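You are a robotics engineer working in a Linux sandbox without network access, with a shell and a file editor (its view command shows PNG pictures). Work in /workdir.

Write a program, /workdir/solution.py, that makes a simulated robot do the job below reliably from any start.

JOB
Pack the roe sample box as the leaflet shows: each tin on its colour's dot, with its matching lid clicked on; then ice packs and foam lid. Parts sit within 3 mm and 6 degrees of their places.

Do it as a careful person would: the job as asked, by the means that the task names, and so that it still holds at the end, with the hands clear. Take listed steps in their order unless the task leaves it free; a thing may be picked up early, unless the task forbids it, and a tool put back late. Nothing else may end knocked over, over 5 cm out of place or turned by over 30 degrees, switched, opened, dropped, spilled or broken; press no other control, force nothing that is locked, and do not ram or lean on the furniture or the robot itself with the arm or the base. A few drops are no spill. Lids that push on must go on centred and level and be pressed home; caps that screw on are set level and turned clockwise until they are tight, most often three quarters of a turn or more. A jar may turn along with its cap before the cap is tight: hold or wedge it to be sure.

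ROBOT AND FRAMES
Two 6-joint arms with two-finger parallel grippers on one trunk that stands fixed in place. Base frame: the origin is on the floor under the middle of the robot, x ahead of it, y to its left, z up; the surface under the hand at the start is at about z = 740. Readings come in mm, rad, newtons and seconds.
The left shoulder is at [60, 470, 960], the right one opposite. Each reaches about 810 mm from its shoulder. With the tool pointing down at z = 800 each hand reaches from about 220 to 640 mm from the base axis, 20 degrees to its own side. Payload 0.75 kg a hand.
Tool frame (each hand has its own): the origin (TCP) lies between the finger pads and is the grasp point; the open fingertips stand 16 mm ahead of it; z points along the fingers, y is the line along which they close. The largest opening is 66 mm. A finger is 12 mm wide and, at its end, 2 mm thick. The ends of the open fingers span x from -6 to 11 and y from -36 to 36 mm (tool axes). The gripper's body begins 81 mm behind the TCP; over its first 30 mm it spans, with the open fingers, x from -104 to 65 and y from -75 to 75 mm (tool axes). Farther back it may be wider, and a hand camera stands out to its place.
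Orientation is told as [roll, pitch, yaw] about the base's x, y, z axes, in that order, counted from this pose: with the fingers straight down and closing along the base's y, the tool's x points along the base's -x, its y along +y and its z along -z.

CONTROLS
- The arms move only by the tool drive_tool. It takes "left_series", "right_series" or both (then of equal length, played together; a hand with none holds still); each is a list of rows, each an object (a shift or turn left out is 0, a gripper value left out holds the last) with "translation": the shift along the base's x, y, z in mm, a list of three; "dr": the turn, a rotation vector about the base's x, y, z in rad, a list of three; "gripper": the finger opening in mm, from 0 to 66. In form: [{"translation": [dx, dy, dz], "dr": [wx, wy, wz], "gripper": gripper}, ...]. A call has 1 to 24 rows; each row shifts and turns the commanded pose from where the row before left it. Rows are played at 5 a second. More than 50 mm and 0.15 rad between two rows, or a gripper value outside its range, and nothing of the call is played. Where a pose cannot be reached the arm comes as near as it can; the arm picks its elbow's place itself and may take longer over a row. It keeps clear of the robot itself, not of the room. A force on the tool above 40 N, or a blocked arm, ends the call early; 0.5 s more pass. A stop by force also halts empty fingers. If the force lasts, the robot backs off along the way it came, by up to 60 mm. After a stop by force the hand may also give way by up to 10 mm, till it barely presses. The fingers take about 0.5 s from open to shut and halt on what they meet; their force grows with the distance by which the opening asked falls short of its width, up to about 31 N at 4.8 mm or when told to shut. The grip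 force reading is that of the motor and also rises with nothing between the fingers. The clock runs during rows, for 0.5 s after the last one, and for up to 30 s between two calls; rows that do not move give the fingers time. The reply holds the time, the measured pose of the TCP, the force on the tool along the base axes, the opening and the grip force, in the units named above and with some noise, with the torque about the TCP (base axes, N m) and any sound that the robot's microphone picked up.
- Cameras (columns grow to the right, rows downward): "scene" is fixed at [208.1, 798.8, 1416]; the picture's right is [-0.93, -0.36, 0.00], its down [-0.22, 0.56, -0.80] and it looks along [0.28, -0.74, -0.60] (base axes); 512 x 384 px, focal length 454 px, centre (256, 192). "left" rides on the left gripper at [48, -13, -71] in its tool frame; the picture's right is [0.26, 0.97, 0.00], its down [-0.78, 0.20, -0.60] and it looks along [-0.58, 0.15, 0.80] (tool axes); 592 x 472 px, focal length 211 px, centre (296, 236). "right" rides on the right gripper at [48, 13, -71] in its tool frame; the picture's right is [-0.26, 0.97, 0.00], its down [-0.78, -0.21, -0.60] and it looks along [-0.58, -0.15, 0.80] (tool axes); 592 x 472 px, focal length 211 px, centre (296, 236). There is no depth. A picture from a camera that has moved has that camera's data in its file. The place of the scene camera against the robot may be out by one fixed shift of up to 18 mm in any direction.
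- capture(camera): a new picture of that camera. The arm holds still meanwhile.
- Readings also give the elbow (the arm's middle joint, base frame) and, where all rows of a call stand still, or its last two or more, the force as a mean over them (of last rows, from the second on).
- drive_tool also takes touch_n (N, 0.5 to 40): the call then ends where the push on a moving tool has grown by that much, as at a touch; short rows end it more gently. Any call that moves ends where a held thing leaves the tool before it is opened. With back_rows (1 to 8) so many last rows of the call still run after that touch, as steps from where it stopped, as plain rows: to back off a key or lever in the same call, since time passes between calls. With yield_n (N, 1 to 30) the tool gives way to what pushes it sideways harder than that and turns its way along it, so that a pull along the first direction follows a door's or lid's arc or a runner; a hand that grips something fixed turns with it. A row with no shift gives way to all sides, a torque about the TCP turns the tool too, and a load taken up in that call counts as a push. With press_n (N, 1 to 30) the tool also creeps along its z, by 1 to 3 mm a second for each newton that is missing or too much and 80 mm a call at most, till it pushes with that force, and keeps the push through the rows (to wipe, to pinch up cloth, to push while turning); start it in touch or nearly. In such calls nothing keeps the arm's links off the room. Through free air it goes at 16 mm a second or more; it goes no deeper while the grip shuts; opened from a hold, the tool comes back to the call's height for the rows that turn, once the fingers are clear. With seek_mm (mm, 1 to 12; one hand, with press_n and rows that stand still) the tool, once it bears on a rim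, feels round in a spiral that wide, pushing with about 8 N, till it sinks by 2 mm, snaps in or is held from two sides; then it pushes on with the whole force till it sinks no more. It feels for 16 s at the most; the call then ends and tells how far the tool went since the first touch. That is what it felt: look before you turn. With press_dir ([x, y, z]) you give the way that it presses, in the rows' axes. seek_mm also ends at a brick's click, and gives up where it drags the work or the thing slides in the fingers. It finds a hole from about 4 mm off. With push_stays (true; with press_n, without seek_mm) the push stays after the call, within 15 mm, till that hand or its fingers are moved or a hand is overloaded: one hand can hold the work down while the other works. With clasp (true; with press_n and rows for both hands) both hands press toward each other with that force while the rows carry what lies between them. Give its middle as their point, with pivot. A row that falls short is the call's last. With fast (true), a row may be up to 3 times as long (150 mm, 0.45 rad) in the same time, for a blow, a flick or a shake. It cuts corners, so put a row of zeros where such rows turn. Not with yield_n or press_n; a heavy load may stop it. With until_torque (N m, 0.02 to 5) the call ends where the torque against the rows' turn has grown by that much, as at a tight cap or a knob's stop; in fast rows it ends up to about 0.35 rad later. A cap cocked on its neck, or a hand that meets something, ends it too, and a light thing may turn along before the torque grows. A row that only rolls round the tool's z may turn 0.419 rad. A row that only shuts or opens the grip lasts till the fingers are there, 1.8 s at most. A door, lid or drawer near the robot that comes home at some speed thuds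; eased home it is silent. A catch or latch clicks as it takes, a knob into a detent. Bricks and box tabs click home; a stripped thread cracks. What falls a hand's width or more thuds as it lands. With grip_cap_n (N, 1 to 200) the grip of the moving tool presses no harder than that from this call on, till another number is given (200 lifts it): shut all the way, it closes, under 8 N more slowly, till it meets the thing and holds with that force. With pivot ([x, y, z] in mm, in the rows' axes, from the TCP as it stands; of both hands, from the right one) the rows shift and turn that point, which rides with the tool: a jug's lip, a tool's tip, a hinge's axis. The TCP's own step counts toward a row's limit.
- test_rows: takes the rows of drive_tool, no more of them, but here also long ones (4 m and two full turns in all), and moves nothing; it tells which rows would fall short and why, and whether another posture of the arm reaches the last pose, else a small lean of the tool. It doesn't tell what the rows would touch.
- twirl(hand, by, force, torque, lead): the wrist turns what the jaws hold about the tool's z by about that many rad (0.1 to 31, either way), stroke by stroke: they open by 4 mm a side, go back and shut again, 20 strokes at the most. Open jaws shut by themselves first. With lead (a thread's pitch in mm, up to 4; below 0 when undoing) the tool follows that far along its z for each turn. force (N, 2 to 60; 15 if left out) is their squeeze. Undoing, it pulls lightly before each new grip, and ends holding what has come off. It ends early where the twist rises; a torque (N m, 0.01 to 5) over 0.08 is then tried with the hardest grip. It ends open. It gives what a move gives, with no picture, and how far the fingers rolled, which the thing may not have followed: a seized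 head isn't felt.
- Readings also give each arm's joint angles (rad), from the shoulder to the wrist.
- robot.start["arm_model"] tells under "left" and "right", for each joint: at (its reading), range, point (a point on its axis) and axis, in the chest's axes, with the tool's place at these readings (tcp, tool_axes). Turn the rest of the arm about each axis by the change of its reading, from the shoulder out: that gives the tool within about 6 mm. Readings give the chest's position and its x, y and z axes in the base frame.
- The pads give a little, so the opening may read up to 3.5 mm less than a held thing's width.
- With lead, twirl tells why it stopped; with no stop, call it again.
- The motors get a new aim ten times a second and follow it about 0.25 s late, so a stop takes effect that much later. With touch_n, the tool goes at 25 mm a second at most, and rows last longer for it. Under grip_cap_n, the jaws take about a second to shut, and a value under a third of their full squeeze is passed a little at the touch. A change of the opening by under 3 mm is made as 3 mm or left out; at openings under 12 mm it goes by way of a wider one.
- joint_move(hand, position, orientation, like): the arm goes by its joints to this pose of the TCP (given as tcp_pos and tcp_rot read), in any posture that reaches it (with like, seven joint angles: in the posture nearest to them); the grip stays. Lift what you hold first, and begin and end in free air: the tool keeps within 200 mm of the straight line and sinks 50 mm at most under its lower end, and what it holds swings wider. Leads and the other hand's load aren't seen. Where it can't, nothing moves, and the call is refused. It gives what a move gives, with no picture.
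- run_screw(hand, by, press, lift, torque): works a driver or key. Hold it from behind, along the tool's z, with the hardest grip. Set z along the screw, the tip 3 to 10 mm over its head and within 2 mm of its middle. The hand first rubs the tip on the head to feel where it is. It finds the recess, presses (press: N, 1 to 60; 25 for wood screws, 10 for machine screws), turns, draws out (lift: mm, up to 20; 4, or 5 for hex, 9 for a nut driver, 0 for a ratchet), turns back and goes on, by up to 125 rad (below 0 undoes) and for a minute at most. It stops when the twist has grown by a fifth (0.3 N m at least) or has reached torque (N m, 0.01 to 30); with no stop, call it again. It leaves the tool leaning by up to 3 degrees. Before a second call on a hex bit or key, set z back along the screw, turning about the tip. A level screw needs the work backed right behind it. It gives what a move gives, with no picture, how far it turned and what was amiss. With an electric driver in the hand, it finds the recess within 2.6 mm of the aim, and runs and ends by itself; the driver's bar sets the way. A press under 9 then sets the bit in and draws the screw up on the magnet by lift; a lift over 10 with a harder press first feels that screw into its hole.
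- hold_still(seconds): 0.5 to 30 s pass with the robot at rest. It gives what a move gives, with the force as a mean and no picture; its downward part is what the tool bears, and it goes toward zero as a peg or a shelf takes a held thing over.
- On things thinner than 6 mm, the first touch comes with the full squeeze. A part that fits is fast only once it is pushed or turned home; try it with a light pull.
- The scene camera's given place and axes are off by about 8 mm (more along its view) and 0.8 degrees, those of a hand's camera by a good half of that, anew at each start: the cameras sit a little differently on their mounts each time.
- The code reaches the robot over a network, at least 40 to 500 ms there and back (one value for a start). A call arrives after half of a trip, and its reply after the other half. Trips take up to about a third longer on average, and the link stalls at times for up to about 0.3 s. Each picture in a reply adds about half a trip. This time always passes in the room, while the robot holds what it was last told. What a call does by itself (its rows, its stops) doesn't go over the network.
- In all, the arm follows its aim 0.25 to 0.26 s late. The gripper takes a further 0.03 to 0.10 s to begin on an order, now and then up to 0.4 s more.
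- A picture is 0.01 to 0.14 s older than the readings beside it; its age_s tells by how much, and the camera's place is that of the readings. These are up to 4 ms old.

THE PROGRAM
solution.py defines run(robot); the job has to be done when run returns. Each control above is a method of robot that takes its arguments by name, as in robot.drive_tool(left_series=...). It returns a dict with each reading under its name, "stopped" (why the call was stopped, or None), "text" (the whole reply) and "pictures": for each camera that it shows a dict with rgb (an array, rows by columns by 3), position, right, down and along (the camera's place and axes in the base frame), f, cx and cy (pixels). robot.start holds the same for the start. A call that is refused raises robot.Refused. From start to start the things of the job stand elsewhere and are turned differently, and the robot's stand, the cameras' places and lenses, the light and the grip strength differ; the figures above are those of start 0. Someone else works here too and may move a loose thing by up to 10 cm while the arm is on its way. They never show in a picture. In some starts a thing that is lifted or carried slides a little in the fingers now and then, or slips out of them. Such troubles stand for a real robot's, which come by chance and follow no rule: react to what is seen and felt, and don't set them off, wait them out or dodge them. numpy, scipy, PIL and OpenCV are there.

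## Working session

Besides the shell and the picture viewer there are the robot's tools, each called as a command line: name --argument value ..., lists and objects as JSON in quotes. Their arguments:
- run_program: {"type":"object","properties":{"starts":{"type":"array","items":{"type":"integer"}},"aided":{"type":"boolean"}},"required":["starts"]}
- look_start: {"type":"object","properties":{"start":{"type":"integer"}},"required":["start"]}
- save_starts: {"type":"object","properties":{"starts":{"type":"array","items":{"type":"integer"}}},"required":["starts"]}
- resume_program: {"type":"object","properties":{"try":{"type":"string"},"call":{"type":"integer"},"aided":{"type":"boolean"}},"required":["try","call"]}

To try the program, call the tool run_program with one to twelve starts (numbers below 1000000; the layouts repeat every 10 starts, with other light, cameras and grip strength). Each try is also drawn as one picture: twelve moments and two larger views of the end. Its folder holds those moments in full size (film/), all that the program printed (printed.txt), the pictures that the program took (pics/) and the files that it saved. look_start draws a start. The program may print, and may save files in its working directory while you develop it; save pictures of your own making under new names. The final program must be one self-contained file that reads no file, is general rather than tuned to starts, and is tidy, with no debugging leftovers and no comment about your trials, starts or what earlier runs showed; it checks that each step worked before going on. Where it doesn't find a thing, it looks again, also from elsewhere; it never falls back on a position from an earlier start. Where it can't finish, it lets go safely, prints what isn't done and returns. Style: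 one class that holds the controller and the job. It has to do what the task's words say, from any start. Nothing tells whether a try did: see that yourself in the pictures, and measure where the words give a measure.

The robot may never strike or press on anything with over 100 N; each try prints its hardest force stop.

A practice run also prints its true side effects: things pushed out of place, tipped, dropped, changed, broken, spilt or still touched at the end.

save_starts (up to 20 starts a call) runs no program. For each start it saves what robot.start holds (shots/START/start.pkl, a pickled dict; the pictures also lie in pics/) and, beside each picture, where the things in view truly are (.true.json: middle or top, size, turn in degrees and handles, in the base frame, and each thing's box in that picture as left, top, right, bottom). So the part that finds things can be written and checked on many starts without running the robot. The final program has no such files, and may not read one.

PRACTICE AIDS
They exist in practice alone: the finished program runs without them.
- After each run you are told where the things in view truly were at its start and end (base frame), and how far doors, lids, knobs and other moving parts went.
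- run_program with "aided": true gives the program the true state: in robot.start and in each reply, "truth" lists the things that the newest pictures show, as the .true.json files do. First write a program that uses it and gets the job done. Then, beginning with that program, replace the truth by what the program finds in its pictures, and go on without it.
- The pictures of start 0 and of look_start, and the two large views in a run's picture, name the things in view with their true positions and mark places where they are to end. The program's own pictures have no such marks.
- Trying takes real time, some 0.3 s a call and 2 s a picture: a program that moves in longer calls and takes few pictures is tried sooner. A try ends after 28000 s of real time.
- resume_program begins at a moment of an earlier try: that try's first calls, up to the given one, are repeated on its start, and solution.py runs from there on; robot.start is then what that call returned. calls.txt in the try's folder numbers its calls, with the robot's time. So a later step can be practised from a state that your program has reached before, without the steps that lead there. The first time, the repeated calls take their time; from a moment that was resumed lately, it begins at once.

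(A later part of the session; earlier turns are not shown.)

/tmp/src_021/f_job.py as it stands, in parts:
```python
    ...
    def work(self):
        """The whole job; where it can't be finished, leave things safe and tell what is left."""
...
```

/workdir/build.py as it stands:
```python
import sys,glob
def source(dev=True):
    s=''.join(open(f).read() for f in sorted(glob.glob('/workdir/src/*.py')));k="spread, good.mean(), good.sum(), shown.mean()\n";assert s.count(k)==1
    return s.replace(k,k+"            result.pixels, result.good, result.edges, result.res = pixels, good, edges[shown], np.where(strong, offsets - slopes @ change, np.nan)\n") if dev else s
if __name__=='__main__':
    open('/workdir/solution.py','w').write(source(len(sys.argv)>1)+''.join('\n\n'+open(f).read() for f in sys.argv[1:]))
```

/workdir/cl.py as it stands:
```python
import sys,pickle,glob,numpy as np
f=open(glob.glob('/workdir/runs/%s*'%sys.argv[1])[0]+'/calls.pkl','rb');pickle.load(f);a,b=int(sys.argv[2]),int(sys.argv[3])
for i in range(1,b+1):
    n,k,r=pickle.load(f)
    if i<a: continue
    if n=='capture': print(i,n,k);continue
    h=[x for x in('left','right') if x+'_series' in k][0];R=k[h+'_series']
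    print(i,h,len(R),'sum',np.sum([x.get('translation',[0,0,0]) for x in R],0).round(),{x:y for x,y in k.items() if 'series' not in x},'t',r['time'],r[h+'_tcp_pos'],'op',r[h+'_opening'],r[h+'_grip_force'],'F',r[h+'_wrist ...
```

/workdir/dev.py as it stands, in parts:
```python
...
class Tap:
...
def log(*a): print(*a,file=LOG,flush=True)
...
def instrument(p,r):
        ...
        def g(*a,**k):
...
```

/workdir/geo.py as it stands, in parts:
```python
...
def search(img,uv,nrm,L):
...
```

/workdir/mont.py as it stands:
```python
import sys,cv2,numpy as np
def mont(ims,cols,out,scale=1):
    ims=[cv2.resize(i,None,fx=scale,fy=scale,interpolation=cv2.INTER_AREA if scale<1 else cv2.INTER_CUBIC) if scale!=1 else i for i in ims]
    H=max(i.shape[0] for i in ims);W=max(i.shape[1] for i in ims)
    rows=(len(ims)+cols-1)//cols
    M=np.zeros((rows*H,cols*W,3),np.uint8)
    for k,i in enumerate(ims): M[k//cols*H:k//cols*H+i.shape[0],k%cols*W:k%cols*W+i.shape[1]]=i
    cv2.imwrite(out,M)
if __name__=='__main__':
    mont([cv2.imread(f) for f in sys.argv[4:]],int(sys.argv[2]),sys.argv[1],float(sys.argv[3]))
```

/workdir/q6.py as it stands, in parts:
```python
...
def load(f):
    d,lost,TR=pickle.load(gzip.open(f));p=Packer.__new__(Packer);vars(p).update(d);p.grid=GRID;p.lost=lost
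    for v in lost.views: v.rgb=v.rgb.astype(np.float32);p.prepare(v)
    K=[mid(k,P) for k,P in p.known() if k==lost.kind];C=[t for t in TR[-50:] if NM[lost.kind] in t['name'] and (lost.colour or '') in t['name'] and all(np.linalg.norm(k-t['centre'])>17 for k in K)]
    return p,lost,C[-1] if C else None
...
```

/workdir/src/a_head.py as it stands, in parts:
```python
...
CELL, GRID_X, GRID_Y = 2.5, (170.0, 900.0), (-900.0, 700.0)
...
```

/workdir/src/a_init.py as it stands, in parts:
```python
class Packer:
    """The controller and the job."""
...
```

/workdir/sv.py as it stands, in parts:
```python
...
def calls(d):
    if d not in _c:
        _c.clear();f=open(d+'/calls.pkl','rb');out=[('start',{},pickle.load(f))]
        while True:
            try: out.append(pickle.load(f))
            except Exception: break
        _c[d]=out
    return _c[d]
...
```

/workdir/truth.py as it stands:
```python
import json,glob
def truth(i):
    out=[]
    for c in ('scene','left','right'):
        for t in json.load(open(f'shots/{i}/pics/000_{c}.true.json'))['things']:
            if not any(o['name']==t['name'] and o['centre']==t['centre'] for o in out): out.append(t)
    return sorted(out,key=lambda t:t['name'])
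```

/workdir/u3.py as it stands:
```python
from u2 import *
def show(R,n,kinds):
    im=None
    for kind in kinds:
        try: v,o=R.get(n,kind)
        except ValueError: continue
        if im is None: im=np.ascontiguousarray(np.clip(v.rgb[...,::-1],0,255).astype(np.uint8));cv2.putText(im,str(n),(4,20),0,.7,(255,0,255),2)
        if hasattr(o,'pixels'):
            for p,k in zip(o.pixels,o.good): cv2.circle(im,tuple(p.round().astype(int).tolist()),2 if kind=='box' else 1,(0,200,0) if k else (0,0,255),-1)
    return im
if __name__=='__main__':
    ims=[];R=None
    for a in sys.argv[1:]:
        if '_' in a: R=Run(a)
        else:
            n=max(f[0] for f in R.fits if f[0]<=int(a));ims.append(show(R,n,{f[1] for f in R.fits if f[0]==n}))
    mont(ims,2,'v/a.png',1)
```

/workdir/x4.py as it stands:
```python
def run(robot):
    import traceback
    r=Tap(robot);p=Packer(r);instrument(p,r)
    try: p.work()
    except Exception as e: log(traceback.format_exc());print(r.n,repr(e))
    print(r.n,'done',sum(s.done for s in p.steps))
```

View /workdir/v/a.png

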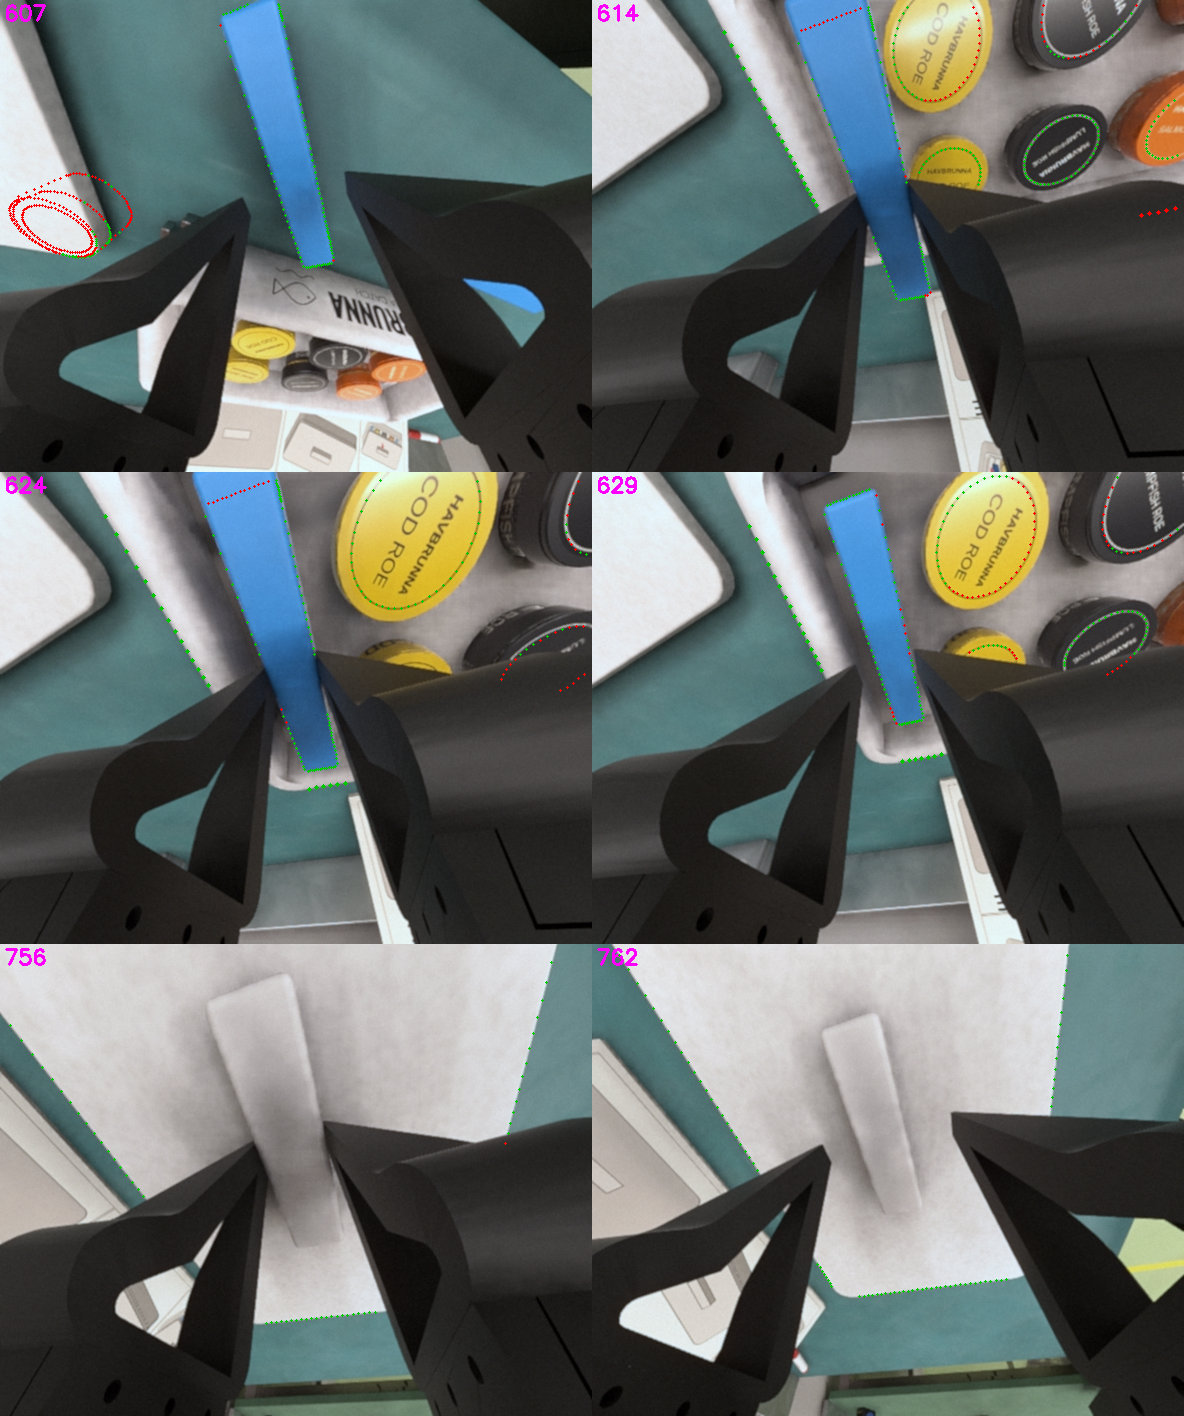

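```bash
cd /workdir && cat > w4.py <<'E'
import sys,re,glob,numpy as np
np.set_printoptions(suppress=True,linewidth=200,precision=1)
def arr(s): return np.array(s.split(),float)
kind=sys.argv[1]
for d in sorted(sum((glob.glob('/workdir/runs/%s*'%a) for a in sys.argv[2:]),[])):
    k=None;out=[]
    for l in open(d+'/log.txt'):
        w=l.split()
        if len(w)<3: continue
        if w[1]=='choose_thing': k=w[2];tilt=w[-1]
        if k!=kind: continue
        if w[1]=='pick' and 'held [' in l: pick=arr(re.search(r'held \[(.*?)\]',l)[1]);fresh=1
        if w[1]=='insert' and w[2]==kind: hand=w[-1][0];first=None
        if w[1]=='align' and 'inhand' in l:
            ih=arr(re.search(r'inhand \[(.*?)\]',l)[1]);sh=re.search(r'held (\S+)',l)[1]
        if w[1]=='insert' and w[2] in('True','False'): res=w[2];new=1
        if w[1]=='sight_seated' and '[' in l and new:
            new=0;out.append('%s%s d%s %s seat%s'%(hand,tilt,(ih-pick),sh,arr(re.search(r'\[(.*?)\]',l)[1])[:3]))
    print(d[-7:],' | '.join(re.sub(r'\s+',' ',o).replace('[ ','[') for o in out))
E
python3 w4.py pack 021 025; python3 w4.py cover 021 025
```

```text
start20 r0 d[0.3 -0.5 0. ] 0.96/72 seat[-1. 0.5 -0.8] | l25 d[0. -0.1 0.7] 0.92/76 seat[-0.8 0.3 0.4]
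start21 r0 d[-0.9 0. 1.4] 0.96/78 seat[0.7 1.4 -1.1] | r25 d[-0.4 -0.3 -0.6] 0.97/85 seat[0.9 -0.6 -1.6]
start22 r15 d[-0.4 -0.3 0.5] 0.78/73 seat[0.4 0.5 -0.9] | l30 d[-3.4 0.6 1.6] 0.72/54 seat[0.8 0.6 -0.7]
start23 r10 d[0.3 -0.5 -0.1] 0.96/68 seat[0.1 0.5 -1. ] | l25 d[-0.8 0.1 -1. ] 0.93/74 seat[0.4 -0.5 -0.3]
start24 r0 d[-0.5 -0.9 0.7] 0.84/76 seat[0.6 1.3 -1.5] | r0 d[-0.4 0.4 2.8] 0.88/75 seat[1.2 0.7 -2.6]
start25 r0 d[-0.7 -0.2 0.8] 0.96/70 seat[-0.7 0.8 -1.9] | r25 d[-1.7 0.1 0.4] 0.97/56 seat[-0.7 -0. -1.3]
start26 r15 d[-0.4 0.2 0.7] 0.79/60 seat[0.2 0.4 -1.1] | l25 d[-0.5 0.2 0.4] 0.91/67 seat[0.3 0.8 -0.2]
start27 r5 d[-0.3 0.1 0.6] 0.96/54 seat[-0.6 0.5 -0.9] | l20 d[0.6 -0.2 2.8] 0.91/68 seat[-0.6 -0. -0.7]
start28 r0 d[0. -0.2 5.8] 0.95/72 seat[0.3 1.8 -1.6] | l20 d[-1.1 -0.1 0.1] 0.98/84 seat[-0.3 -0.2 -0.4]
start29 r5 d[0.3 -0.1 0.3] 0.87/58 seat[0.1 1. -1.8] | r25 d[-0.1 0.2 0.8] 0.78/73 seat[-1.5 0.3 -1.9]
start52 r15 d[0.5 -0.3 0.3] 0.99/71 seat[-0.5 1. -0.9] | l30 d[-7.4 -0.1 5.5] 0.84/77 seat[-0.4 4.4 -1.6]
start53 r10 d[1.7 -0.1 1. ] 0.86/72 seat[-0.8 1.3 0.3] | l15 d[0.1 -0. 3.3] 0.88/77 seat[0.1 0.2 -1.1]
start54 r0 d[-4.9 -1. 2.3] 0.83/79 seat[-0.1 -5.5 4.7] | r0 d[-2.7 -0.3 1.4] 0.90/82 seat[0.4 -0.8 -0.9] | r0 d[-5. -0.1 1.9] 0.77/72 seat[-0.9 -4. 3.8] | r0 d[-5.9 0.1 2.2] 0.60/52 seat[-0.1 -1.6 -0.4]
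start55 r0 d[-2.7 -0.4 1. ] 0.91/59 seat[0.2 -0.6 -0.4] | r25 d[0.2 0.6 -0.1] 0.67/64 seat[0.5 0.5 -1.2]
start56 r15 d[0.2 -1.9 2.7] 0.78/66 seat[0.1 2. -3.1] | l25 d[-1.1 1.1 2.2] 0.82/70 seat[0.2 0.7 -1.5]
start57 r5 d[-0.4 -0.8 1.4] 0.92/86 seat[0.1 -0.3 -2.2] | l20 d[-1.3 1.3 1.8] 0.79/67 seat[0.5 0.5 0. ]
start58 r0 d[-1. -0.1 0. ] 0.93/69 seat[0.6 0. -0.3] | l20 d[0.3 1.2 0.5] 0.87/76 seat[-0.5 0. -1. ]
start59 r5 d[-0.6 -0.3 2. ] 0.79/64 seat[1. 1.5 -2.9] | r25 d[-0.6 -0.1 1.2] 0.95/75 seat[0.3 -0.1 -0.1]
start60 r0 d[-0.4 -0.1 1.6] 0.94/77 seat[0.8 1.2 -2.5]
start61 r0 d[-0.2 -1.4 0.8] 0.91/85 seat[-0.3 0.8 -1.3] | r25 d[-0.2 -0.5 -0.6] 0.85/82 seat[0.6 0. -1.4]
start20 r20 d[-1.9 -0.3 0.9] 1.00/57 seat[-0.7 -0.5 -1. ]
start21 r10 d[-2.7 -0.2 1.7] 0.96/52 seat[2.5 -0.3 2.4] | r10 d[-4.9 -0.2 3. ] 0.93/50 seat[2.3 0.5 2.2] | r10 d[-6.5 -0.4 3.3] 0.96/51 seat[3.3 0.5 2.6] | r10 d[-9.8 -0.8 0.9] 0.94/51 seat[2.8 1. 2.6] | r10 d[-12.3 -1.2 1.1] 0.91/48 seat[1.7 1.2 2.4] | r10 d[-13.9 0. 2.2] 0.88/46 seat[-4.2 0.8 2.7] | r10 d[-20.3 -0.7 3.6] 0.93/50 seat[4.8 2.4 2.6] | r10 d[-20.6 -1.3 3.7] 0.94/49 seat[0.8 1.4 -1.1]
start22 r45 d[-1.3 -0.1 1.4] 0.96/55 seat[0.2 0.7 -1.2]
start23 r40 d[-0.7 -0.3 0.8] 0.96/54 seat[0.1 -1.2 -0.9]
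start24 
start25 r20 d[-1.8 -0. 1.2] 1.00/52 seat[-0.2 1.1 -0.4]
start26 r25 d[-0.9 0.1 0.7] 0.96/53 seat[-0.5 0.4 -0.9]
start27 r35 d[-1. -0.3 1.3] 0.98/41 seat[0.4 -0.7 -0.9]
start28 r30 d[-0.8 -0.2 1.4] 0.96/44 seat[0.1 1. -1.1]
start29 r20 d[-3.5 -0.4 2.3] 0.92/46 seat[3.8 0.5 2.5] | r20 d[-2.9 -0.6 2.3] 0.96/47 seat[-0.3 1.3 -1.4]
start52 r40 d[-0.9 -0.1 1.1] 0.96/50 seat[-0.7 0.7 -1.1]
start53 r40 d[-1.1 0.1 1.2] 0.96/53 seat[-1. -1.1 -0.5]
start54 r5 d[-0.6 -0. 0.6] 0.98/53 seat[-0.7 1.7 5.4] | r5 d[-2.8 0.2 -0.6] 0.98/54 seat[-1.4 -5.5 -3.1]
start55 r20 d[-0.5 0.2 0.7] 0.96/45 seat[-0.3 0.8 -1. ]
start56 r25 d[-0.3 -0.2 1.5] 0.94/50 seat[0.7 0.2 -0.8]
start57 r35 d[-6.4 -0.3 8.7] 1.00/59 seat[0.2 -0.1 -0.7]
start58 r20 d[0.1 0.3 1.4] 0.96/51 seat[1.3 0.7 2.6] | r20 d[2.1 0. 1.8] 0.94/50 seat[-1.3 1.3 -1.2]
start59 r20 d[-0.3 -0.1 1.7] 0.89/47 seat[-0.1 1.2 -1.4]
start60 
start61 r10 d[-0.1 0. 1. ] 0.93/51 seat[-0.6 1. -1.2]
```

```bash
cd /workdir && head -30 x5.py x6.py o2.py u2.py | cut -c1-260; export OMP_NUM_THREADS=1 && python3 u3.py 025_start54 726 728 766 793 797 845
```

```text
==> x5.py <==
def run(robot):
    import traceback
    r=Tap(robot);p=Packer(r);instrument(p,r)
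    try:
        p.survey();p.list_steps();p.steps=p.steps[-1:];step=p.steps[0]
        p.pick();h=p.held.hand
        log(r.n,'grip',r.last[h+'_grip_force'],p.opening[h])
        f=p.sight_held
        def sh(v):
            keep=p.held.pose;f(v);log(r.n,'  heldfit',(between(keep,p.held.pose)*[1,1,1,57,57,57]).round(1),p.opening[h],p.reply[h+'_grip_force']);p.held.pose=keep;return True
        p.sight_held=sh
        places,costs=p.rate_seat(h,step,inverse(p.held.pose)[None])
        seat=inverse(p.box_pose())@places[costs.argmin()]
        ok=p.insert(step,seat)
        p.let_go(55);step.found=step.seat
        v=p.look(h);p.sight_seated(v,step)
        v=p.overlook(h);p.sight_seated(v,step)
        p.park(h);robot.capture(camera='scene')
    except Exception as e: log(traceback.format_exc());print(r.n,repr(e))
    save_state(p)

==> x6.py <==
def run(robot):
    import traceback
    r=Tap(robot);p=Packer(r);instrument(p,r)
    ls=p.list_steps
    def l(): ls();p.steps=p.steps[12:]
    p.list_steps=l
    pl=p.play
    def play(h,rows,**k):
        o=pl(h,rows,**k)
        if 'press_n' in k: log(r.n,'  pressplay',carry(p.tool(h),[0,0,TIP]).round(1),r.last[h+'_wrist_force'],o)
        return o
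    p.play=play
    try: p.work()
    except Exception as e: log(traceback.format_exc());print(r.n,repr(e))
    print(r.n,'done',sum(s.done for s in p.steps))

==> o2.py <==
# replay only the survey of a recorded run; keep state and views
from t5 import *
def calls(d,N):
    f=open(glob.glob('/workdir/runs/%s*'%d)[0]+'/calls.pkl','rb');out=[('start',{},pickle.load(f))]
    for i in range(N):
        n,k,r=pickle.load(f)
        for p in r['pictures'].values(): p['rgb']=cv2.imdecode(p['rgb'],1)
        out.append((n,k,r))
    return out
class Replay:
    def __init__(s,C): s.C=C;s.start=C[0][2];s.i=0;s.last=s.start
    def drive_tool(s,**k):
        if s.C[s.i+1][0]=='drive_tool': s.i+=1;s.last=s.C[s.i][2]
        return s.last
    def capture(s,camera):
        s.i+=1
        while s.C[s.i][0]!='capture' or s.C[s.i][1]['camera']!=camera: s.i+=1
        return s.C[s.i][2]
def survey(d):
    p=Packer(Replay(calls(d,100)));V=[];f=p.take_stock;p.take_stock=lambda v:(V.append(v),f(v));p.survey(0.0);del p.take_stock
    return p,V
def save(p,name): pickle.dump({k:v for k,v in vars(p).items() if k not in('robot','reply')},open('/workdir/v/st_%s.pkl'%name,'wb'))
def state(name):
    p=Packer.__new__(Packer);vars(p).update(pickle.load(open('/workdir/v/st_%s.pkl'%name,'rb')));p.steps=p.list_steps();return p
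RUNS={0:'015_start0',1:'016_start1',2:'016_start2',3:'016_start3',4:'015_start4',5:'016_start5',6:'016_start6',7:'015_start7',8:'012_start8',9:'016_start9'}
if __name__=='__main__':
    ims=[]
    for n in map(int,sys.argv[1:]):
        p,V=survey(RUNS[n]);report(p,n);save(p,n)
        im=themap(p).copy();m=p.table[::-1,::-1];im[m&(im==[120,0,0]).all(2)]=(255,160,0);e=m^cv2.erode(m.astype(np.uint8),np.ones((3,3))).astype(bool);im[e]=(0,0,255);ims.append(im)

==> u2.py <==
from t5 import *
from rec import load
class Run:
    def __init__(s,d):
        s.C=load(d)
        try: s.fits,s.mount,s.balance=pickle.load(open('/workdir/v/fits_%s.pkl'%d,'rb'))
        except FileNotFoundError:
            f=open(glob.glob('/workdir/runs/%s*'%d)[0]+'/fits.pkl','rb');s.fits=[]
            while True:
                try: e=pickle.load(f)
                except Exception: break
                s.fits.append(e[:4]);s.mount,s.balance=e[4:6]
        s.p=Packer(Record(start=s.C[0][2]));s.p.mount=s.mount;s.p.balance=s.balance
    def get(s,n,kind):
        F=[f for f in s.fits if f[0]==n and f[1]==kind];f=max(F,key=lambda f:f[3]['count'])
        v=Record(**f[2]);v.backdrop=None;v.rgb=s.C[n][2]['pictures'][v.hand]['rgb'].astype(np.float32)*s.balance[v.hand];return v,Record(**f[3])
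def draw(view,o,size=150,scale=4,dots=True):
    im=np.clip(view.rgb[...,::-1],0,255).astype(np.uint8)
    c=(o.pixels.min(0)+o.pixels.max(0))/2
    x0,y0=(c-size/2).astype(int);M=np.array([[scale,0,-scale*x0+(scale-1)/2],[0,scale,-scale*y0+(scale-1)/2]],float)
    im=cv2.warpAffine(im,M,(int(size*scale),)*2,flags=cv2.INTER_CUBIC)
    if dots:
      for p,k in zip(o.pixels,o.good): cv2.circle(im,tuple((M@np.r_[p,1]).round().astype(int).tolist()),1,(0,255,0) if k else (0,0,255),-1)
    return im
```

View /workdir/v/a.png

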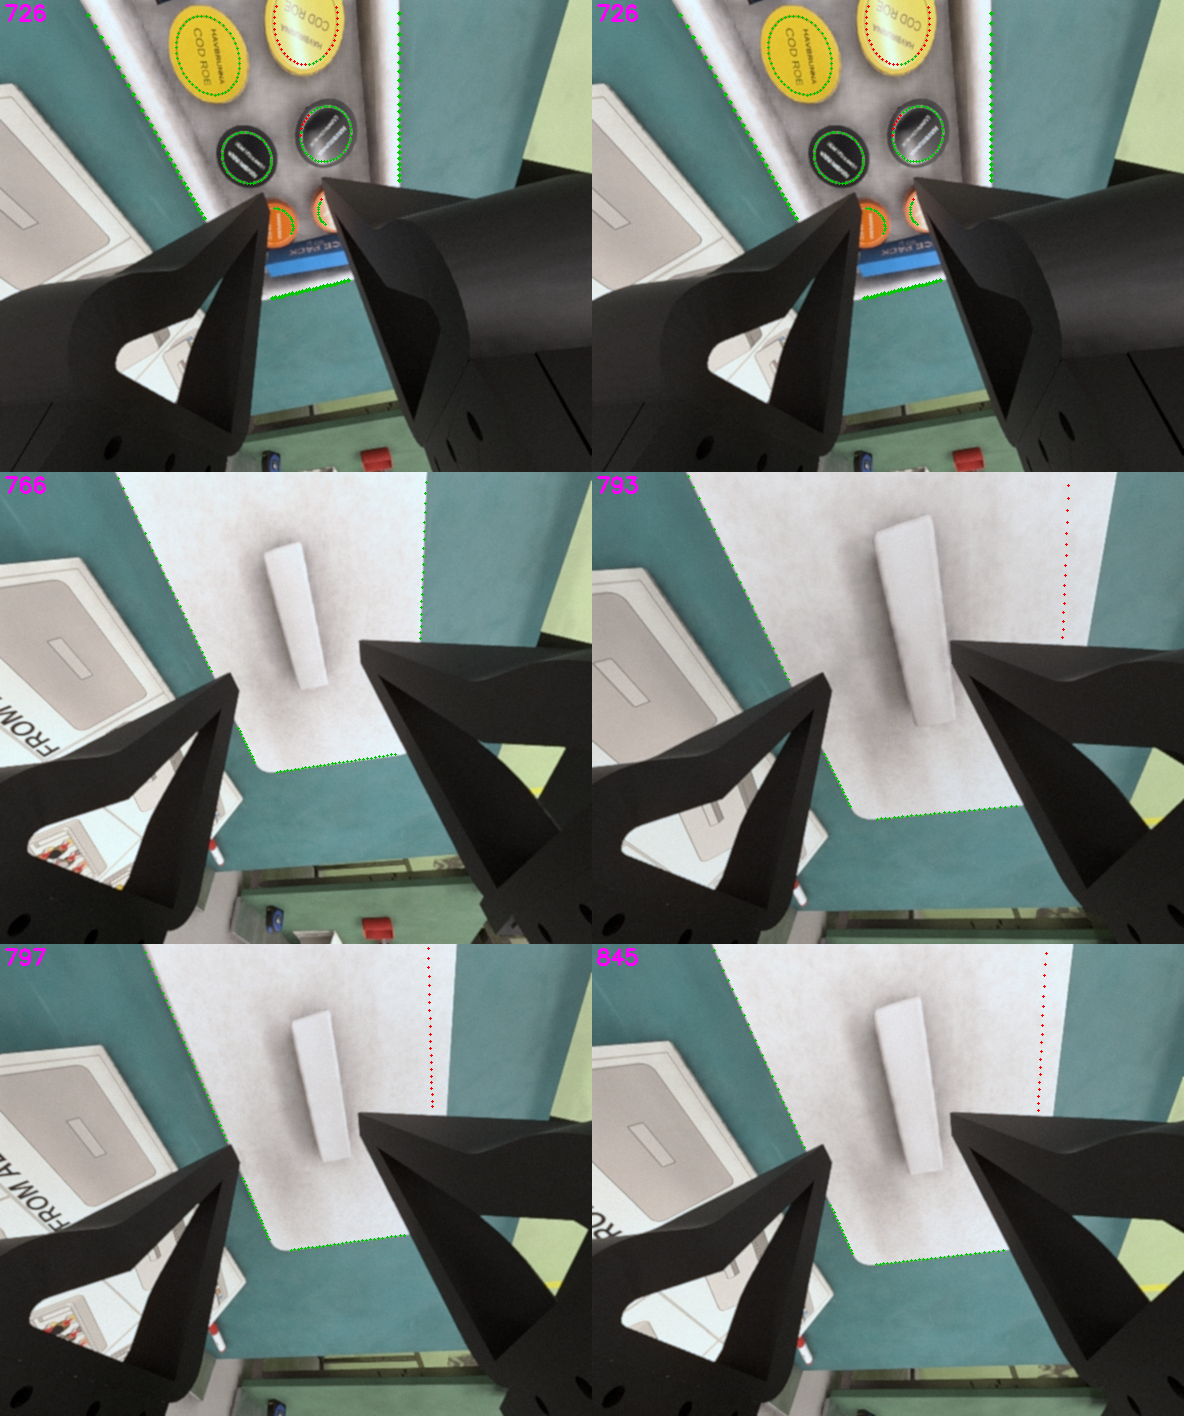

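```bash
cd /workdir && export OMP_NUM_THREADS=1 && python3 cl.py 025_start54 756 762 && python3 cl.py 025_start54 786 792 && cat t5.py | head -12 | cut -c1-200 && cat > st.py <<'E'
# st.py RUN: replay a recorded run, pickling the state at the start of each go
import sys,os,pickle,glob,types,cv2,gzip
def main(d):
    D=glob.glob('/workdir/runs/%s*'%d)[0];src=sorted(glob.glob('/workdir/keep/src_%s/*.py'%d[:3]));G={}
    exec(''.join(open(f).read() for f in src),G)
    class Replay:
        Refused=KeyError
        def __init__(s): s.f=open(D+'/calls.pkl','rb');s.start=pickle.load(s.f);s.n=0
        def __getattr__(s,name):
            def call(**k):
                n,kk,r=pickle.load(s.f);s.n+=1;assert n==name,(s.n,n,name)
                for p in r['pictures'].values(): p['rgb']=cv2.imdecode(p['rgb'],1)
                return r
            return call
    r=Replay();p=G['Packer'](r);g=p.go_on;os.makedirs(D+'/states',exist_ok=True)
    def go_on(go):
        if r.n: pickle.dump({k:v for k,v in vars(p).items() if k not in('robot','grid') and not isinstance(v,types.FunctionType)},gzip.open(D+'/states/%d.pkl.gz'%r.n,'wb',1))
        g(go)
    p.go_on=go_on
    try: p.work()
    except EOFError: pass
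    print(d,sorted(int(f.split('.')[0]) for f in os.listdir(D+'/states')))
if __name__=='__main__':
    from multiprocessing import Pool
    Pool(2).map(main,sys.argv[1:],1)
E
time python3 st.py 025_start54 025_start60
```

```text
756 capture {'camera': 'right'}
757 right 2 sum [ 0.  0. -8.] {} t 1065.7 [496.0, -295.9, 844.4] op 25.4 6.2 F [-0.5, 1.0, 9.6] None []
758 right 1 sum [-3. -1. -4.] {} t 1066.6 [496.0, -296.0, 841.9] op 25.7 6.3 F [3.4, 1.3, 10.7] None []
759 right 1 sum [ 0.  0. -2.] {} t 1067.5 [496.4, -296.0, 841.2] op 25.4 5.6 F [2.7, 1.1, 10.5] None []
760 right 2 sum [0 0 0] {} t 1069.6 [496.6, -296.3, 841.3] op 55.2 0.0 F [0.4, -0.6, -0.8] None []
761 right 7 sum [ 4.  2. 59.] {} t 1071.7 [492.9, -299.2, 875.9] op 55.2 0.0 F [-0.2, -0.2, -7.3] None []
762 capture {'camera': 'right'}
786 capture {'camera': 'right'}
787 right 2 sum [-0. -1. -7.] {} t 1097.8 [495.4, -296.4, 845.3] op 25.2 8.0 F [0.9, 1.3, 12.9] None []
788 right 2 sum [-2. -1. -6.] {} t 1098.9 [495.6, -296.4, 841.9] op 25.4 8.1 F [2.9, 2.3, 15.0] None []
789 right 1 sum [ 0.  0. -3.] {} t 1099.8 [495.9, -296.3, 841.2] op 25.7 8.0 F [4.8, 2.2, 18.6] None []
790 right 2 sum [0 0 0] {} t 1102.3 [496.6, -297.2, 843.0] op 54.5 0.1 F [-3.5, -1.9, 1.8] None []
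791 right 7 sum [ 3.  2. 59.] {} t 1104.4 [490.2, -299.0, 871.6] op 54.5 0.0 F [0.3, 0.8, -7.5] None []
792 right 3 sum [ 6.  3. 15.] {} t 1105.6 [497.0, -296.5, 885.3] op 54.5 0.1 F [0.5, 0.6, -7.1] None []
import pickle,sys,glob,numpy as np,build,cv2,time
exec(build.source())
from truth import truth
from mont import mont
np.set_printoptions(suppress=True,linewidth=200,precision=2)
def state(d):
    p=Packer.__new__(Packer);vars(p).update(pickle.load(open(glob.glob('/workdir/runs/%s*'%d)[0]+'/state.pkl','rb')));return p
def report(p,n):
    T=truth(n%20);tb=[t for t in T if 'sample' in t['name']][0];G=pose(tb['centre'][:2]+[740],turn('z',-np.pi/2))@inverse(p.box_pose());s='';used=[]
    for th in p.things:
        c=(G@th.pose)[:3,3];m=min(T,key=lambda t:np.hypot(*(c[:2]-t['centre'][:2])));e=np.hypot(*(c[:2]-m['centre'][:2]))
        nm={'tin':'%s roe tin'%th.colour,'lid':'%s tin lid'%th.colour,'pack':'small ice pack','cover':'foam box lid'}[th.kind]
025_start54 [79, 92, 109, 110, 122, 139, 140, 150, 167, 168, 179, 196, 197, 209, 218, 230, 247, 248, 261, 270, 282, 299, 300, 311, 327, 336, 350, 363, 379, 388, 399, 415, 424, 435, 452, 461, 473, 490, 492, 494, 503, 514, 530, 539, 552, 561, 574, 590, 599, 611, 628, 640, 657, 658, 670, 689, 700, 723, 724, 742, 761, 772, 791, 803, 816, 829, 841]
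Not packed: ice pack, foam lid (none was found within reach)
025_start60 [77, 88, 105, 106, 119, 135, 152, 153, 166, 185, 203, 204, 216, 225, 237, 254, 255, 267, 276, 288, 306, 307, 318, 327, 341, 357, 373, 374, 386, 404, 416, 418, 420, 428, 440, 456, 465, 476, 492, 501, 513, 530, 538, 550, 566, 575, 587, 596, 610, 626, 635, 648, 657, 670, 686, 695, 707, 726, 727, 740, 741, 742, 751, 759, 767]
real	2m32.472s
user	3m47.020s
sys	0m1.640s
```

```bash
cd /workdir && awk '$1>=725' runs/025_start60/log.txt | grep -v ' sink ' | cut -c1-200 | head -40; python3 cl.py 025_start60 738 750
```

```text
727   sight_seated box 0.93/27 top 0.97/60 [ 0.8  1.2 -2.5  1.9 -0.5  0. ] 
727 pick 
727   choose_thing pack None [431. 146.] left cost 5.5 tilt 25
727 approach left hold 25 op 44 cost 5.5
731   learn pack 0.99/79/0.71 sur 0.8 step [-0.9 -2.5 -0.5  0.2  0.1 -0.6]
733   learn pack 0.95/77/0.72 sur 0.9 step [ 0.7  0.5 -0.7  0.2  0.1  0. ]
736   learn pack 0.93/86/0.82 sur 1.4 step [-0.1 -0.  -0.3  0.5 -0.   0. ]
739   lower True [-0.1  1.8 -1.1 -0.4 -0.1  0.3] F[0. 0. 4.] op43.7  
740   pick held [12.8 -0.  42.6] op 19.2
740 insert pack [-122.    0.] left
741 insert RAISED RuntimeError('it slipped out of the fingers')
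741 recover RuntimeError('it slipped out of the fingers')
741 lose ('pack', array([465.,  70., 829.]))
742 look_round [465.05  69.95 829.46]
751 spot_lost ('pack', None, 4)
751   spot_lost merit 28 at [441. 134. 764.] inbox [-236.  -54.   24.] lean 3 true None
751 recover RuntimeError('it was not found where it fell')
751 look_round [465.05  69.95 829.46]
759 spot_lost ('pack', None, 8)
759   spot_lost merit 72 at [419. 125. 788.] inbox [-227.  -75.   48.] lean 5 true None
759 recover RuntimeError('it was not found where it fell')
759 look_round [419.97 122.83 767.67]
767 spot_lost ('pack', None, 12)
767   spot_lost merit 56 at [437. 130. 754.] inbox [-232.  -58.   14.] lean 9 true None
767 recover RuntimeError('it was not found where it fell')
767 pick 
767 survey (1.0,)
831 survey (-1.0,)
895 pick RAISED LookupError('none was found within reach')
738 left 2 sum [  0.   1. -10.] {} t 1151.3 [426.4, 137.3, 793.2] op 43.7 0.0 F [1.5, -2.8, 4.6] None []
739 left 1 sum [-0. -1. -4.] {} t 1152.2 [426.0, 137.8, 788.0] op 43.7 0.0 F [0.4, 0.0, 4.2] None []
740 left 2 sum [0 0 0] {'grip_cap_n': 200} t 1153.7 [425.9, 137.6, 787.6] op 19.2 33.1 F [-1.7, 0.2, 4.9] None []
741 left 12 sum [  56. -136.   96.] {} t 1156.8 [461.7, 64.8, 877.9] op 0.0 26.0 F [1.2, -1.7, 0.3] stopped in row 9 (left hand): the held thing left the tool; the commanded pose is now the measured one []
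742 left 5 sum [ 1. -0. 55.] {} t 1158.5 [461.4, 65.5, 918.8] op 0.0 25.6 F [1.8, -1.2, -7.9] None []
743 left 20 sum [-24. -30.   5.] {} t 1163.3 [440.6, 34.3, 939.8] op 0.0 25.7 F [-16.4, 17.7, -4.8] None []
744 left 2 sum [0 0 0] {} t 1164.8 [440.6, 34.0, 931.7] op 66.0 0.0 F [14.2, -15.8, 3.3] None []
745 capture {'camera': 'left'}
746 left 13 sum [-3. 79.  6.] {} t 1168.5 [436.8, 110.6, 936.3] op 66.0 0.0 F [16.6, -16.5, 0.0] None []
747 capture {'camera': 'left'}
748 left 6 sum [ 48. -52.  -0.] {} t 1170.7 [482.7, 62.4, 943.3] op 66.0 0.2 F [-13.5, 12.6, -1.7] None []
749 capture {'camera': 'left'}
750 left 13 sum [11. 51. -2.] {} t 1174.4 [494.8, 110.1, 943.9] op 66.0 0.2 F [-16.3, 15.7, -5.7] None []
```

```bash
cd /workdir && grep -h recover runs/021*/log.txt runs/025*/log.txt | cut -d' ' -f3- | sort | uniq -c; grep -E "recover.*(slipped|show in)" runs/021*/log.txt runs/025*/log.txt | cut -c6-; grep -B3 -A3 "recover.*show in the f" runs/025_start55/log.txt | cut -c1-170 | head -24
```

```text
      7 RuntimeError('it did not go in')
     13 RuntimeError('it did not sit well')
      7 RuntimeError('it does not show in the fingers')
      6 RuntimeError('it slipped out of the fingers')
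      3 RuntimeError('it was not found where it fell')
      5 RuntimeError('it was not where it had been seen')
      4 RuntimeError('the fingers did not get round it')
021_start24/log.txt:280 recover RuntimeError('it slipped out of the fingers')
021_start24/log.txt:678 recover RuntimeError('it slipped out of the fingers')
025_start54/log.txt:492 recover RuntimeError('it does not show in the fingers')
025_start54/log.txt:494 recover RuntimeError('it does not show in the fingers')
025_start55/log.txt:89 recover RuntimeError('it slipped out of the fingers')
025_start55/log.txt:229 recover RuntimeError('it slipped out of the fingers')
025_start58/log.txt:729 recover RuntimeError('it slipped out of the fingers')
025_start58/log.txt:754 recover RuntimeError('it does not show in the fingers')
025_start58/log.txt:756 recover RuntimeError('it does not show in the fingers')
025_start58/log.txt:758 recover RuntimeError('it does not show in the fingers')
025_start60/log.txt:418 recover RuntimeError('it does not show in the fingers')
025_start60/log.txt:420 recover RuntimeError('it does not show in the fingers')
025_start60/log.txt:741 recover RuntimeError('it slipped out of the fingers')
```

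```bash
cd /workdir && awk '$1>=720' runs/025_start58/log.txt | cut -c1-170 | grep -v ' sink '; awk '$1>=486 && $1<=495' runs/025_start54/log.txt | cut -c1-170;  awk '$1>=398 && $1<=421' runs/025_start60/log.txt | cut -c1-170
```

```text
721   learn cover 1.00/81/0.44 sur 0.6 step [-0.2 -0.1 -0.5 -0.   0.1 -0. ]
724   learn cover 1.00/73/0.40 sur 0.6 step [ 0.2  0.3 -0.5 -0.1  0.   0. ]
727   lower True [-0.2  0.8 -0.7  0.3 -0.2 -0.1] F[3. 1. 5.] op55.9  
728   pick held [ 9.6  0.  41.4] op 25.2
728 insert cover [0. 0.] right
728   detour 80
729 insert RAISED RuntimeError('it slipped out of the fingers')
729 recover RuntimeError('it slipped out of the fingers')
729 lose ('cover', array([ 490., -372.,  871.]))
730 look_round [ 490.25 -372.1   871.17]
739 spot_lost ('cover', None, 4)
739   spot_lost merit 216 at [ 498. -392.  797.] inbox [296.  -1.  57.] lean 13 true None
739 approach right hold 20 op 56 cost 4.7
742   sight_fallen 0.77/79 [ 0.5  2.6  1.   0.  -0.1 -0. ]
744   sight_fallen 0.77/67 [ 2.  -0.9 -0.2 -0.3  0.2  0.2]
747   sight_fallen 0.76/57 [ 0.9  0.9 -0.2  0.   0.1 -0. ]
750   lower True [ 0.3  0.2  0.4  0.  -0.3  0.2] F[3. 1. 4.] op57.0  
751 insert cover [0. 0.] right
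751   detour 40
754 insert RAISED RuntimeError('it does not show in the fingers')
754 recover RuntimeError('it does not show in the fingers')
754 insert cover [0. 0.] right
756 insert RAISED RuntimeError('it does not show in the fingers')
756 recover RuntimeError('it does not show in the fingers')
756 insert cover [0. 0.] right
758 insert RAISED RuntimeError('it does not show in the fingers')
758 recover RuntimeError('it does not show in the fingers')
758 set_down 
758   choose_spot [ 534.71 -464.99]
758   detour 80
769 pick 
769   choose_thing cover None [ 536. -466.] right cost 2.6 tilt 20
775 approach right hold 20 op 56 cost 2.6
779   learn cover 1.00/106/0.58 sur 1.6 step [  2.8 -29.7  -1.3  -0.1  -0.   -0.1]
781   learn cover 1.00/83/0.45 sur 0.4 step [-0.2 -0.1 -0.3 -0.1 -0.   0. ]
784   learn cover 1.00/72/0.39 sur 0.4 step [-0.  -0.3 -0.2 -0.   0.1 -0.1]
787   lower True [-1.  -0.7 -1.6  0.4  0.3 -0.1] F[-2.  1.  4.] op57.6  
788   pick held [10.5  0.  40.8] op 25.1
788 insert cover [0. 0.] right
788   detour 80
791   align False box 0.00/0 cont 0.00/0 held 0.89/47 rel(rad,tan,z) [-0.4 13.4 52.1] lean 1.7 yaw 0.2 inhand [10.6  0.1 41.9] 
793   align False box 0.00/0 cont 0.00/0 held 0.94/50 rel(rad,tan,z) [ 1.   8.2 35.4] lean 0.1 yaw 0.2 inhand [10.7  0.2 42.2] 
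797   align False box 0.00/0 cont 0.00/0 held 0.98/53 rel(rad,tan,z) [-0.3  2.6 18.4] lean 0.6 yaw 0.3 inhand [10.6  0.3 42.2] 
801   align False box 0.00/0 cont 0.00/0 held 0.96/51 rel(rad,tan,z) [-0.4 -0.3  9. ] lean 0.6 yaw 0.3 inhand [10.6  0.3 42.2] 
803   insert True
806   sight_seated box 0.00/0 top 1.00/75 [ 1.3  0.7  2.6  0.1 -1.4  0.3] 
808   sight_seated box 0.00/0 top 1.00/83 [ 1.4  0.2  2.3  0.2 -1.4  0.3] 
810   sight_seated box 0.00/0 top 1.00/90 [ 1.7  0.6  2.3  0.1 -1.3  0.3] 
815   lower True [ 0.8 -0.2 -0.1 -0.4  0.2 -0.3] F[-13.  -9.   2.] op55.0  
816 recover RuntimeError('it did not sit well')
816 insert cover [0. 0.] right
818   align False box 0.00/0 cont 0.00/0 held 0.89/47 rel(rad,tan,z) [-1.5 12.9 47.5] lean 1.0 yaw -0.4 inhand [12.6 -0.1 42.5] 
820   align False box 0.00/0 cont 0.00/0 held 0.87/46 rel(rad,tan,z) [-2.1  6.3 37.6] lean 0.1 yaw -0.4 inhand [12.6 -0.  42.5] 
822   align False box 0.00/0 cont 0.00/0 held 0.89/47 rel(rad,tan,z) [ 0.4  7.7 40.6] lean 0.5 yaw 0.0 inhand [12.6 -0.  42.5] 
826   align False box 0.00/0 cont 0.00/0 held 0.83/44 rel(rad,tan,z) [-3.1  2.6 18. ] lean 0.5 yaw 0.3 inhand [12.6 -0.  42.5] 
830   align False box 0.00/0 cont 0.00/0 held 0.94/50 rel(rad,tan,z) [-1.5 -1.   7.6] lean 0.3 yaw 0.5 inhand [12.6  0.  42.6] 
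832   insert True
835   sight_seated box 0.00/0 top 1.00/77 [-1.3  1.3 -1.2  0.1  0.   0.5] 
486   sink [ 1.4 -1.9  4.6  0.3 -1.1 -0.8] F[ 0. -0.  8.] op51.4  
487   sink [ 1.8 -1.8  3.4  0.4 -1.5 -1. ] F[-2. -4. 12.] op51.6  
488   sink [ 1.5  0.2  5.2  0.3 -2.   0. ] F[-7. -5. 19.] op51.4  
489   sink [ 1.   0.3  4.6  0.1 -2.3  0.2] F[-11.  -8.  24.] op51.4  
490   sink [ 1.2  0.1  4.3 -0.1 -2.6  0.2] F[-15.  -9.  29.] op51.4  
490   insert False
490 recover RuntimeError('it did not go in')
490 insert lid [ 0. 35.] right
492 insert RAISED RuntimeError('it does not show in the fingers')
492 recover RuntimeError('it does not show in the fingers')
492 insert lid [ 0. 35.] right
494 insert RAISED RuntimeError('it does not show in the fingers')
494 recover RuntimeError('it does not show in the fingers')
494 set_down 
494   choose_spot [370. -40.]
398   align True box 0.71/50 cont 0.77/55 held 0.91/116 rel(rad,tan,z) [ 0.6  0.5 11.2] lean 0.5 yaw -59.5 inhand [ 3.3  0.  19. ] 
399   sink [ 1.4  0.6  4.9  0.8 -0.6  0.5] F[-2. -1. 10.] op50.9  
400   sink [ 1.9  1.4  3.7  1.1 -1.   0.4] F[ 1. -0. 12.] op50.9  
402   sink [ 0.7  0.5  1.5  0.9 -1.3 -0. ] F[-11.  -9.  12.] op50.9  
402   insert True
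406   sight_seated box 0.90/81 top 0.91/137 [-0.5 -0.6  4.7  4.9 -8.2 -0. ] 
408   sight_seated box 0.86/94 top 0.91/137 [-0.7 -0.2  4.5  4.9 -8.2  0. ] 
410   sight_seated box 0.94/112 top 0.97/145 [-0.7  0.1  4.3  4.7 -8.3  0. ] 
415   lower True [-0.5  0.9  0.1  0.1  0.1 -0.2] F[-10.  -6.   3.] op60.0  
416 recover RuntimeError('it did not sit well')
416 insert lid [70. 35.] right
418 insert RAISED RuntimeError('it does not show in the fingers')
418 recover RuntimeError('it does not show in the fingers')
418 insert lid [70. 35.] right
420 insert RAISED RuntimeError('it does not show in the fingers')
420 recover RuntimeError('it does not show in the fingers')
420 set_down 
420   choose_spot [310.   0.]
```

```bash
cd /workdir && cat > x8.py <<'E'
def run(robot):
    import traceback,gzip,glob
    d,n,*opt=open('/workdir/resume.txt').read().split()
    r=Tap(robot);p=Packer.__new__(Packer);vars(p).update(pickle.load(gzip.open(glob.glob('/workdir/runs/%s*'%d)[0]+'/states/%s.pkl.gz'%n)))
    x,y=np.meshgrid(np.arange(*GRID_X,CELL),np.arange(*GRID_Y,CELL),indexing='ij');p.grid=np.dstack([x,y,0*x]);p.robot=r
    exec(' '.join(opt));instrument(p,r)
    try: p.work()
    except Exception as e: log(traceback.format_exc());print(r.n,repr(e))
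    print(r.n,'done',sum(s.done for s in p.steps))
E
cat > x4b.py <<'E'
E
echo "025_start54 724" > resume.txt; python3 build.py dev.py x4.py x8.py; sed -n '724,726p' runs/025_start54/calls.txt | cut -c1-150
```

```text
724 1011.1 s capture
725 1015.9 s drive_tool
726 1016.1 s capture
```

resume_program --try "025_start54" --call 724 --aided true

```text
start 54: the program ran to its end; ended at 1308 s after 215 calls; force stops 0; side effects: none; picture: runs/026_start54/film.png
truly, at the start (base frame, mm): orange roe tin middle [379.0, 84.0, 757.0], turned -77.0 degrees; orange roe tin middle [514.0, -76.0, 757.0], turned -81.0 degrees; black roe tin middle [589.0, 115.0, 757.0], turned -47.0 degrees; black roe tin middle [647.0, -255.0, 757.0], turned -20.0 degrees; yellow roe tin middle [281.0, 15.0, 757.0], turned 66.0 degrees; yellow roe tin middle [512.0, 206.0, 757.0], turned -132.0 degrees; small ice pack middle [337.0, -240.0, 760.0], turned -93.0 degrees; small ice pack middle [324.0, -401.0, 760.0], turned 39.0 degrees; foam box lid middle [386.0, -681.0, 762.0], turned -80.0 degrees; orange tin lid middle [360.0, 231.0, 746.0], turned 153.0 degrees; orange tin lid middle [276.0, -226.0, 746.0], turned -164.0 degrees; black tin lid middle [575.0, 19.0, 746.0], turned 25.0 degrees; black tin lid middle [291.0, -112.0, 746.0], turned 61.0 degrees; yellow tin lid middle [243.0, 112.0, 746.0], turned -52.0 degrees; yellow tin lid middle [383.0, -19.0, 746.0], turned 120.0 degrees; foam sample box middle [495.0, -300.0, 771.0], turned -90.0 degrees
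truly, at the end (base frame, mm): orange roe tin middle [458.0, -230.0, 771.0], turned -133.0 degrees; black roe tin middle [458.0, -299.0, 771.0], turned -74.0 degrees; yellow roe tin middle [528.0, -369.0, 771.0], turned 37.0 degrees; yellow roe tin middle [459.0, -369.0, 771.0], turned 139.0 degrees; small ice pack middle [494.0, -177.0, 774.0], turned -180.0 degrees; foam box lid middle [492.0, -298.0, 817.0], turned 90.0 degrees; orange tin lid middle [528.0, -230.0, 784.0], turned 76.0 degrees; orange tin lid middle [458.0, -230.0, 785.0], turned -149.0 degrees; black tin lid middle [528.0, -300.0, 784.0], turned -60.0 degrees; black tin lid middle [458.0, -299.0, 784.0], turned 31.0 degrees; yellow tin lid middle [459.0, -369.0, 785.0], turned -35.0 degrees; yellow tin lid middle [528.0, -369.0, 784.0], turned 76.0 degrees; foam sample box middle [493.0, -299.0, 771.0], turned -90.0 degrees
215 done 15
```

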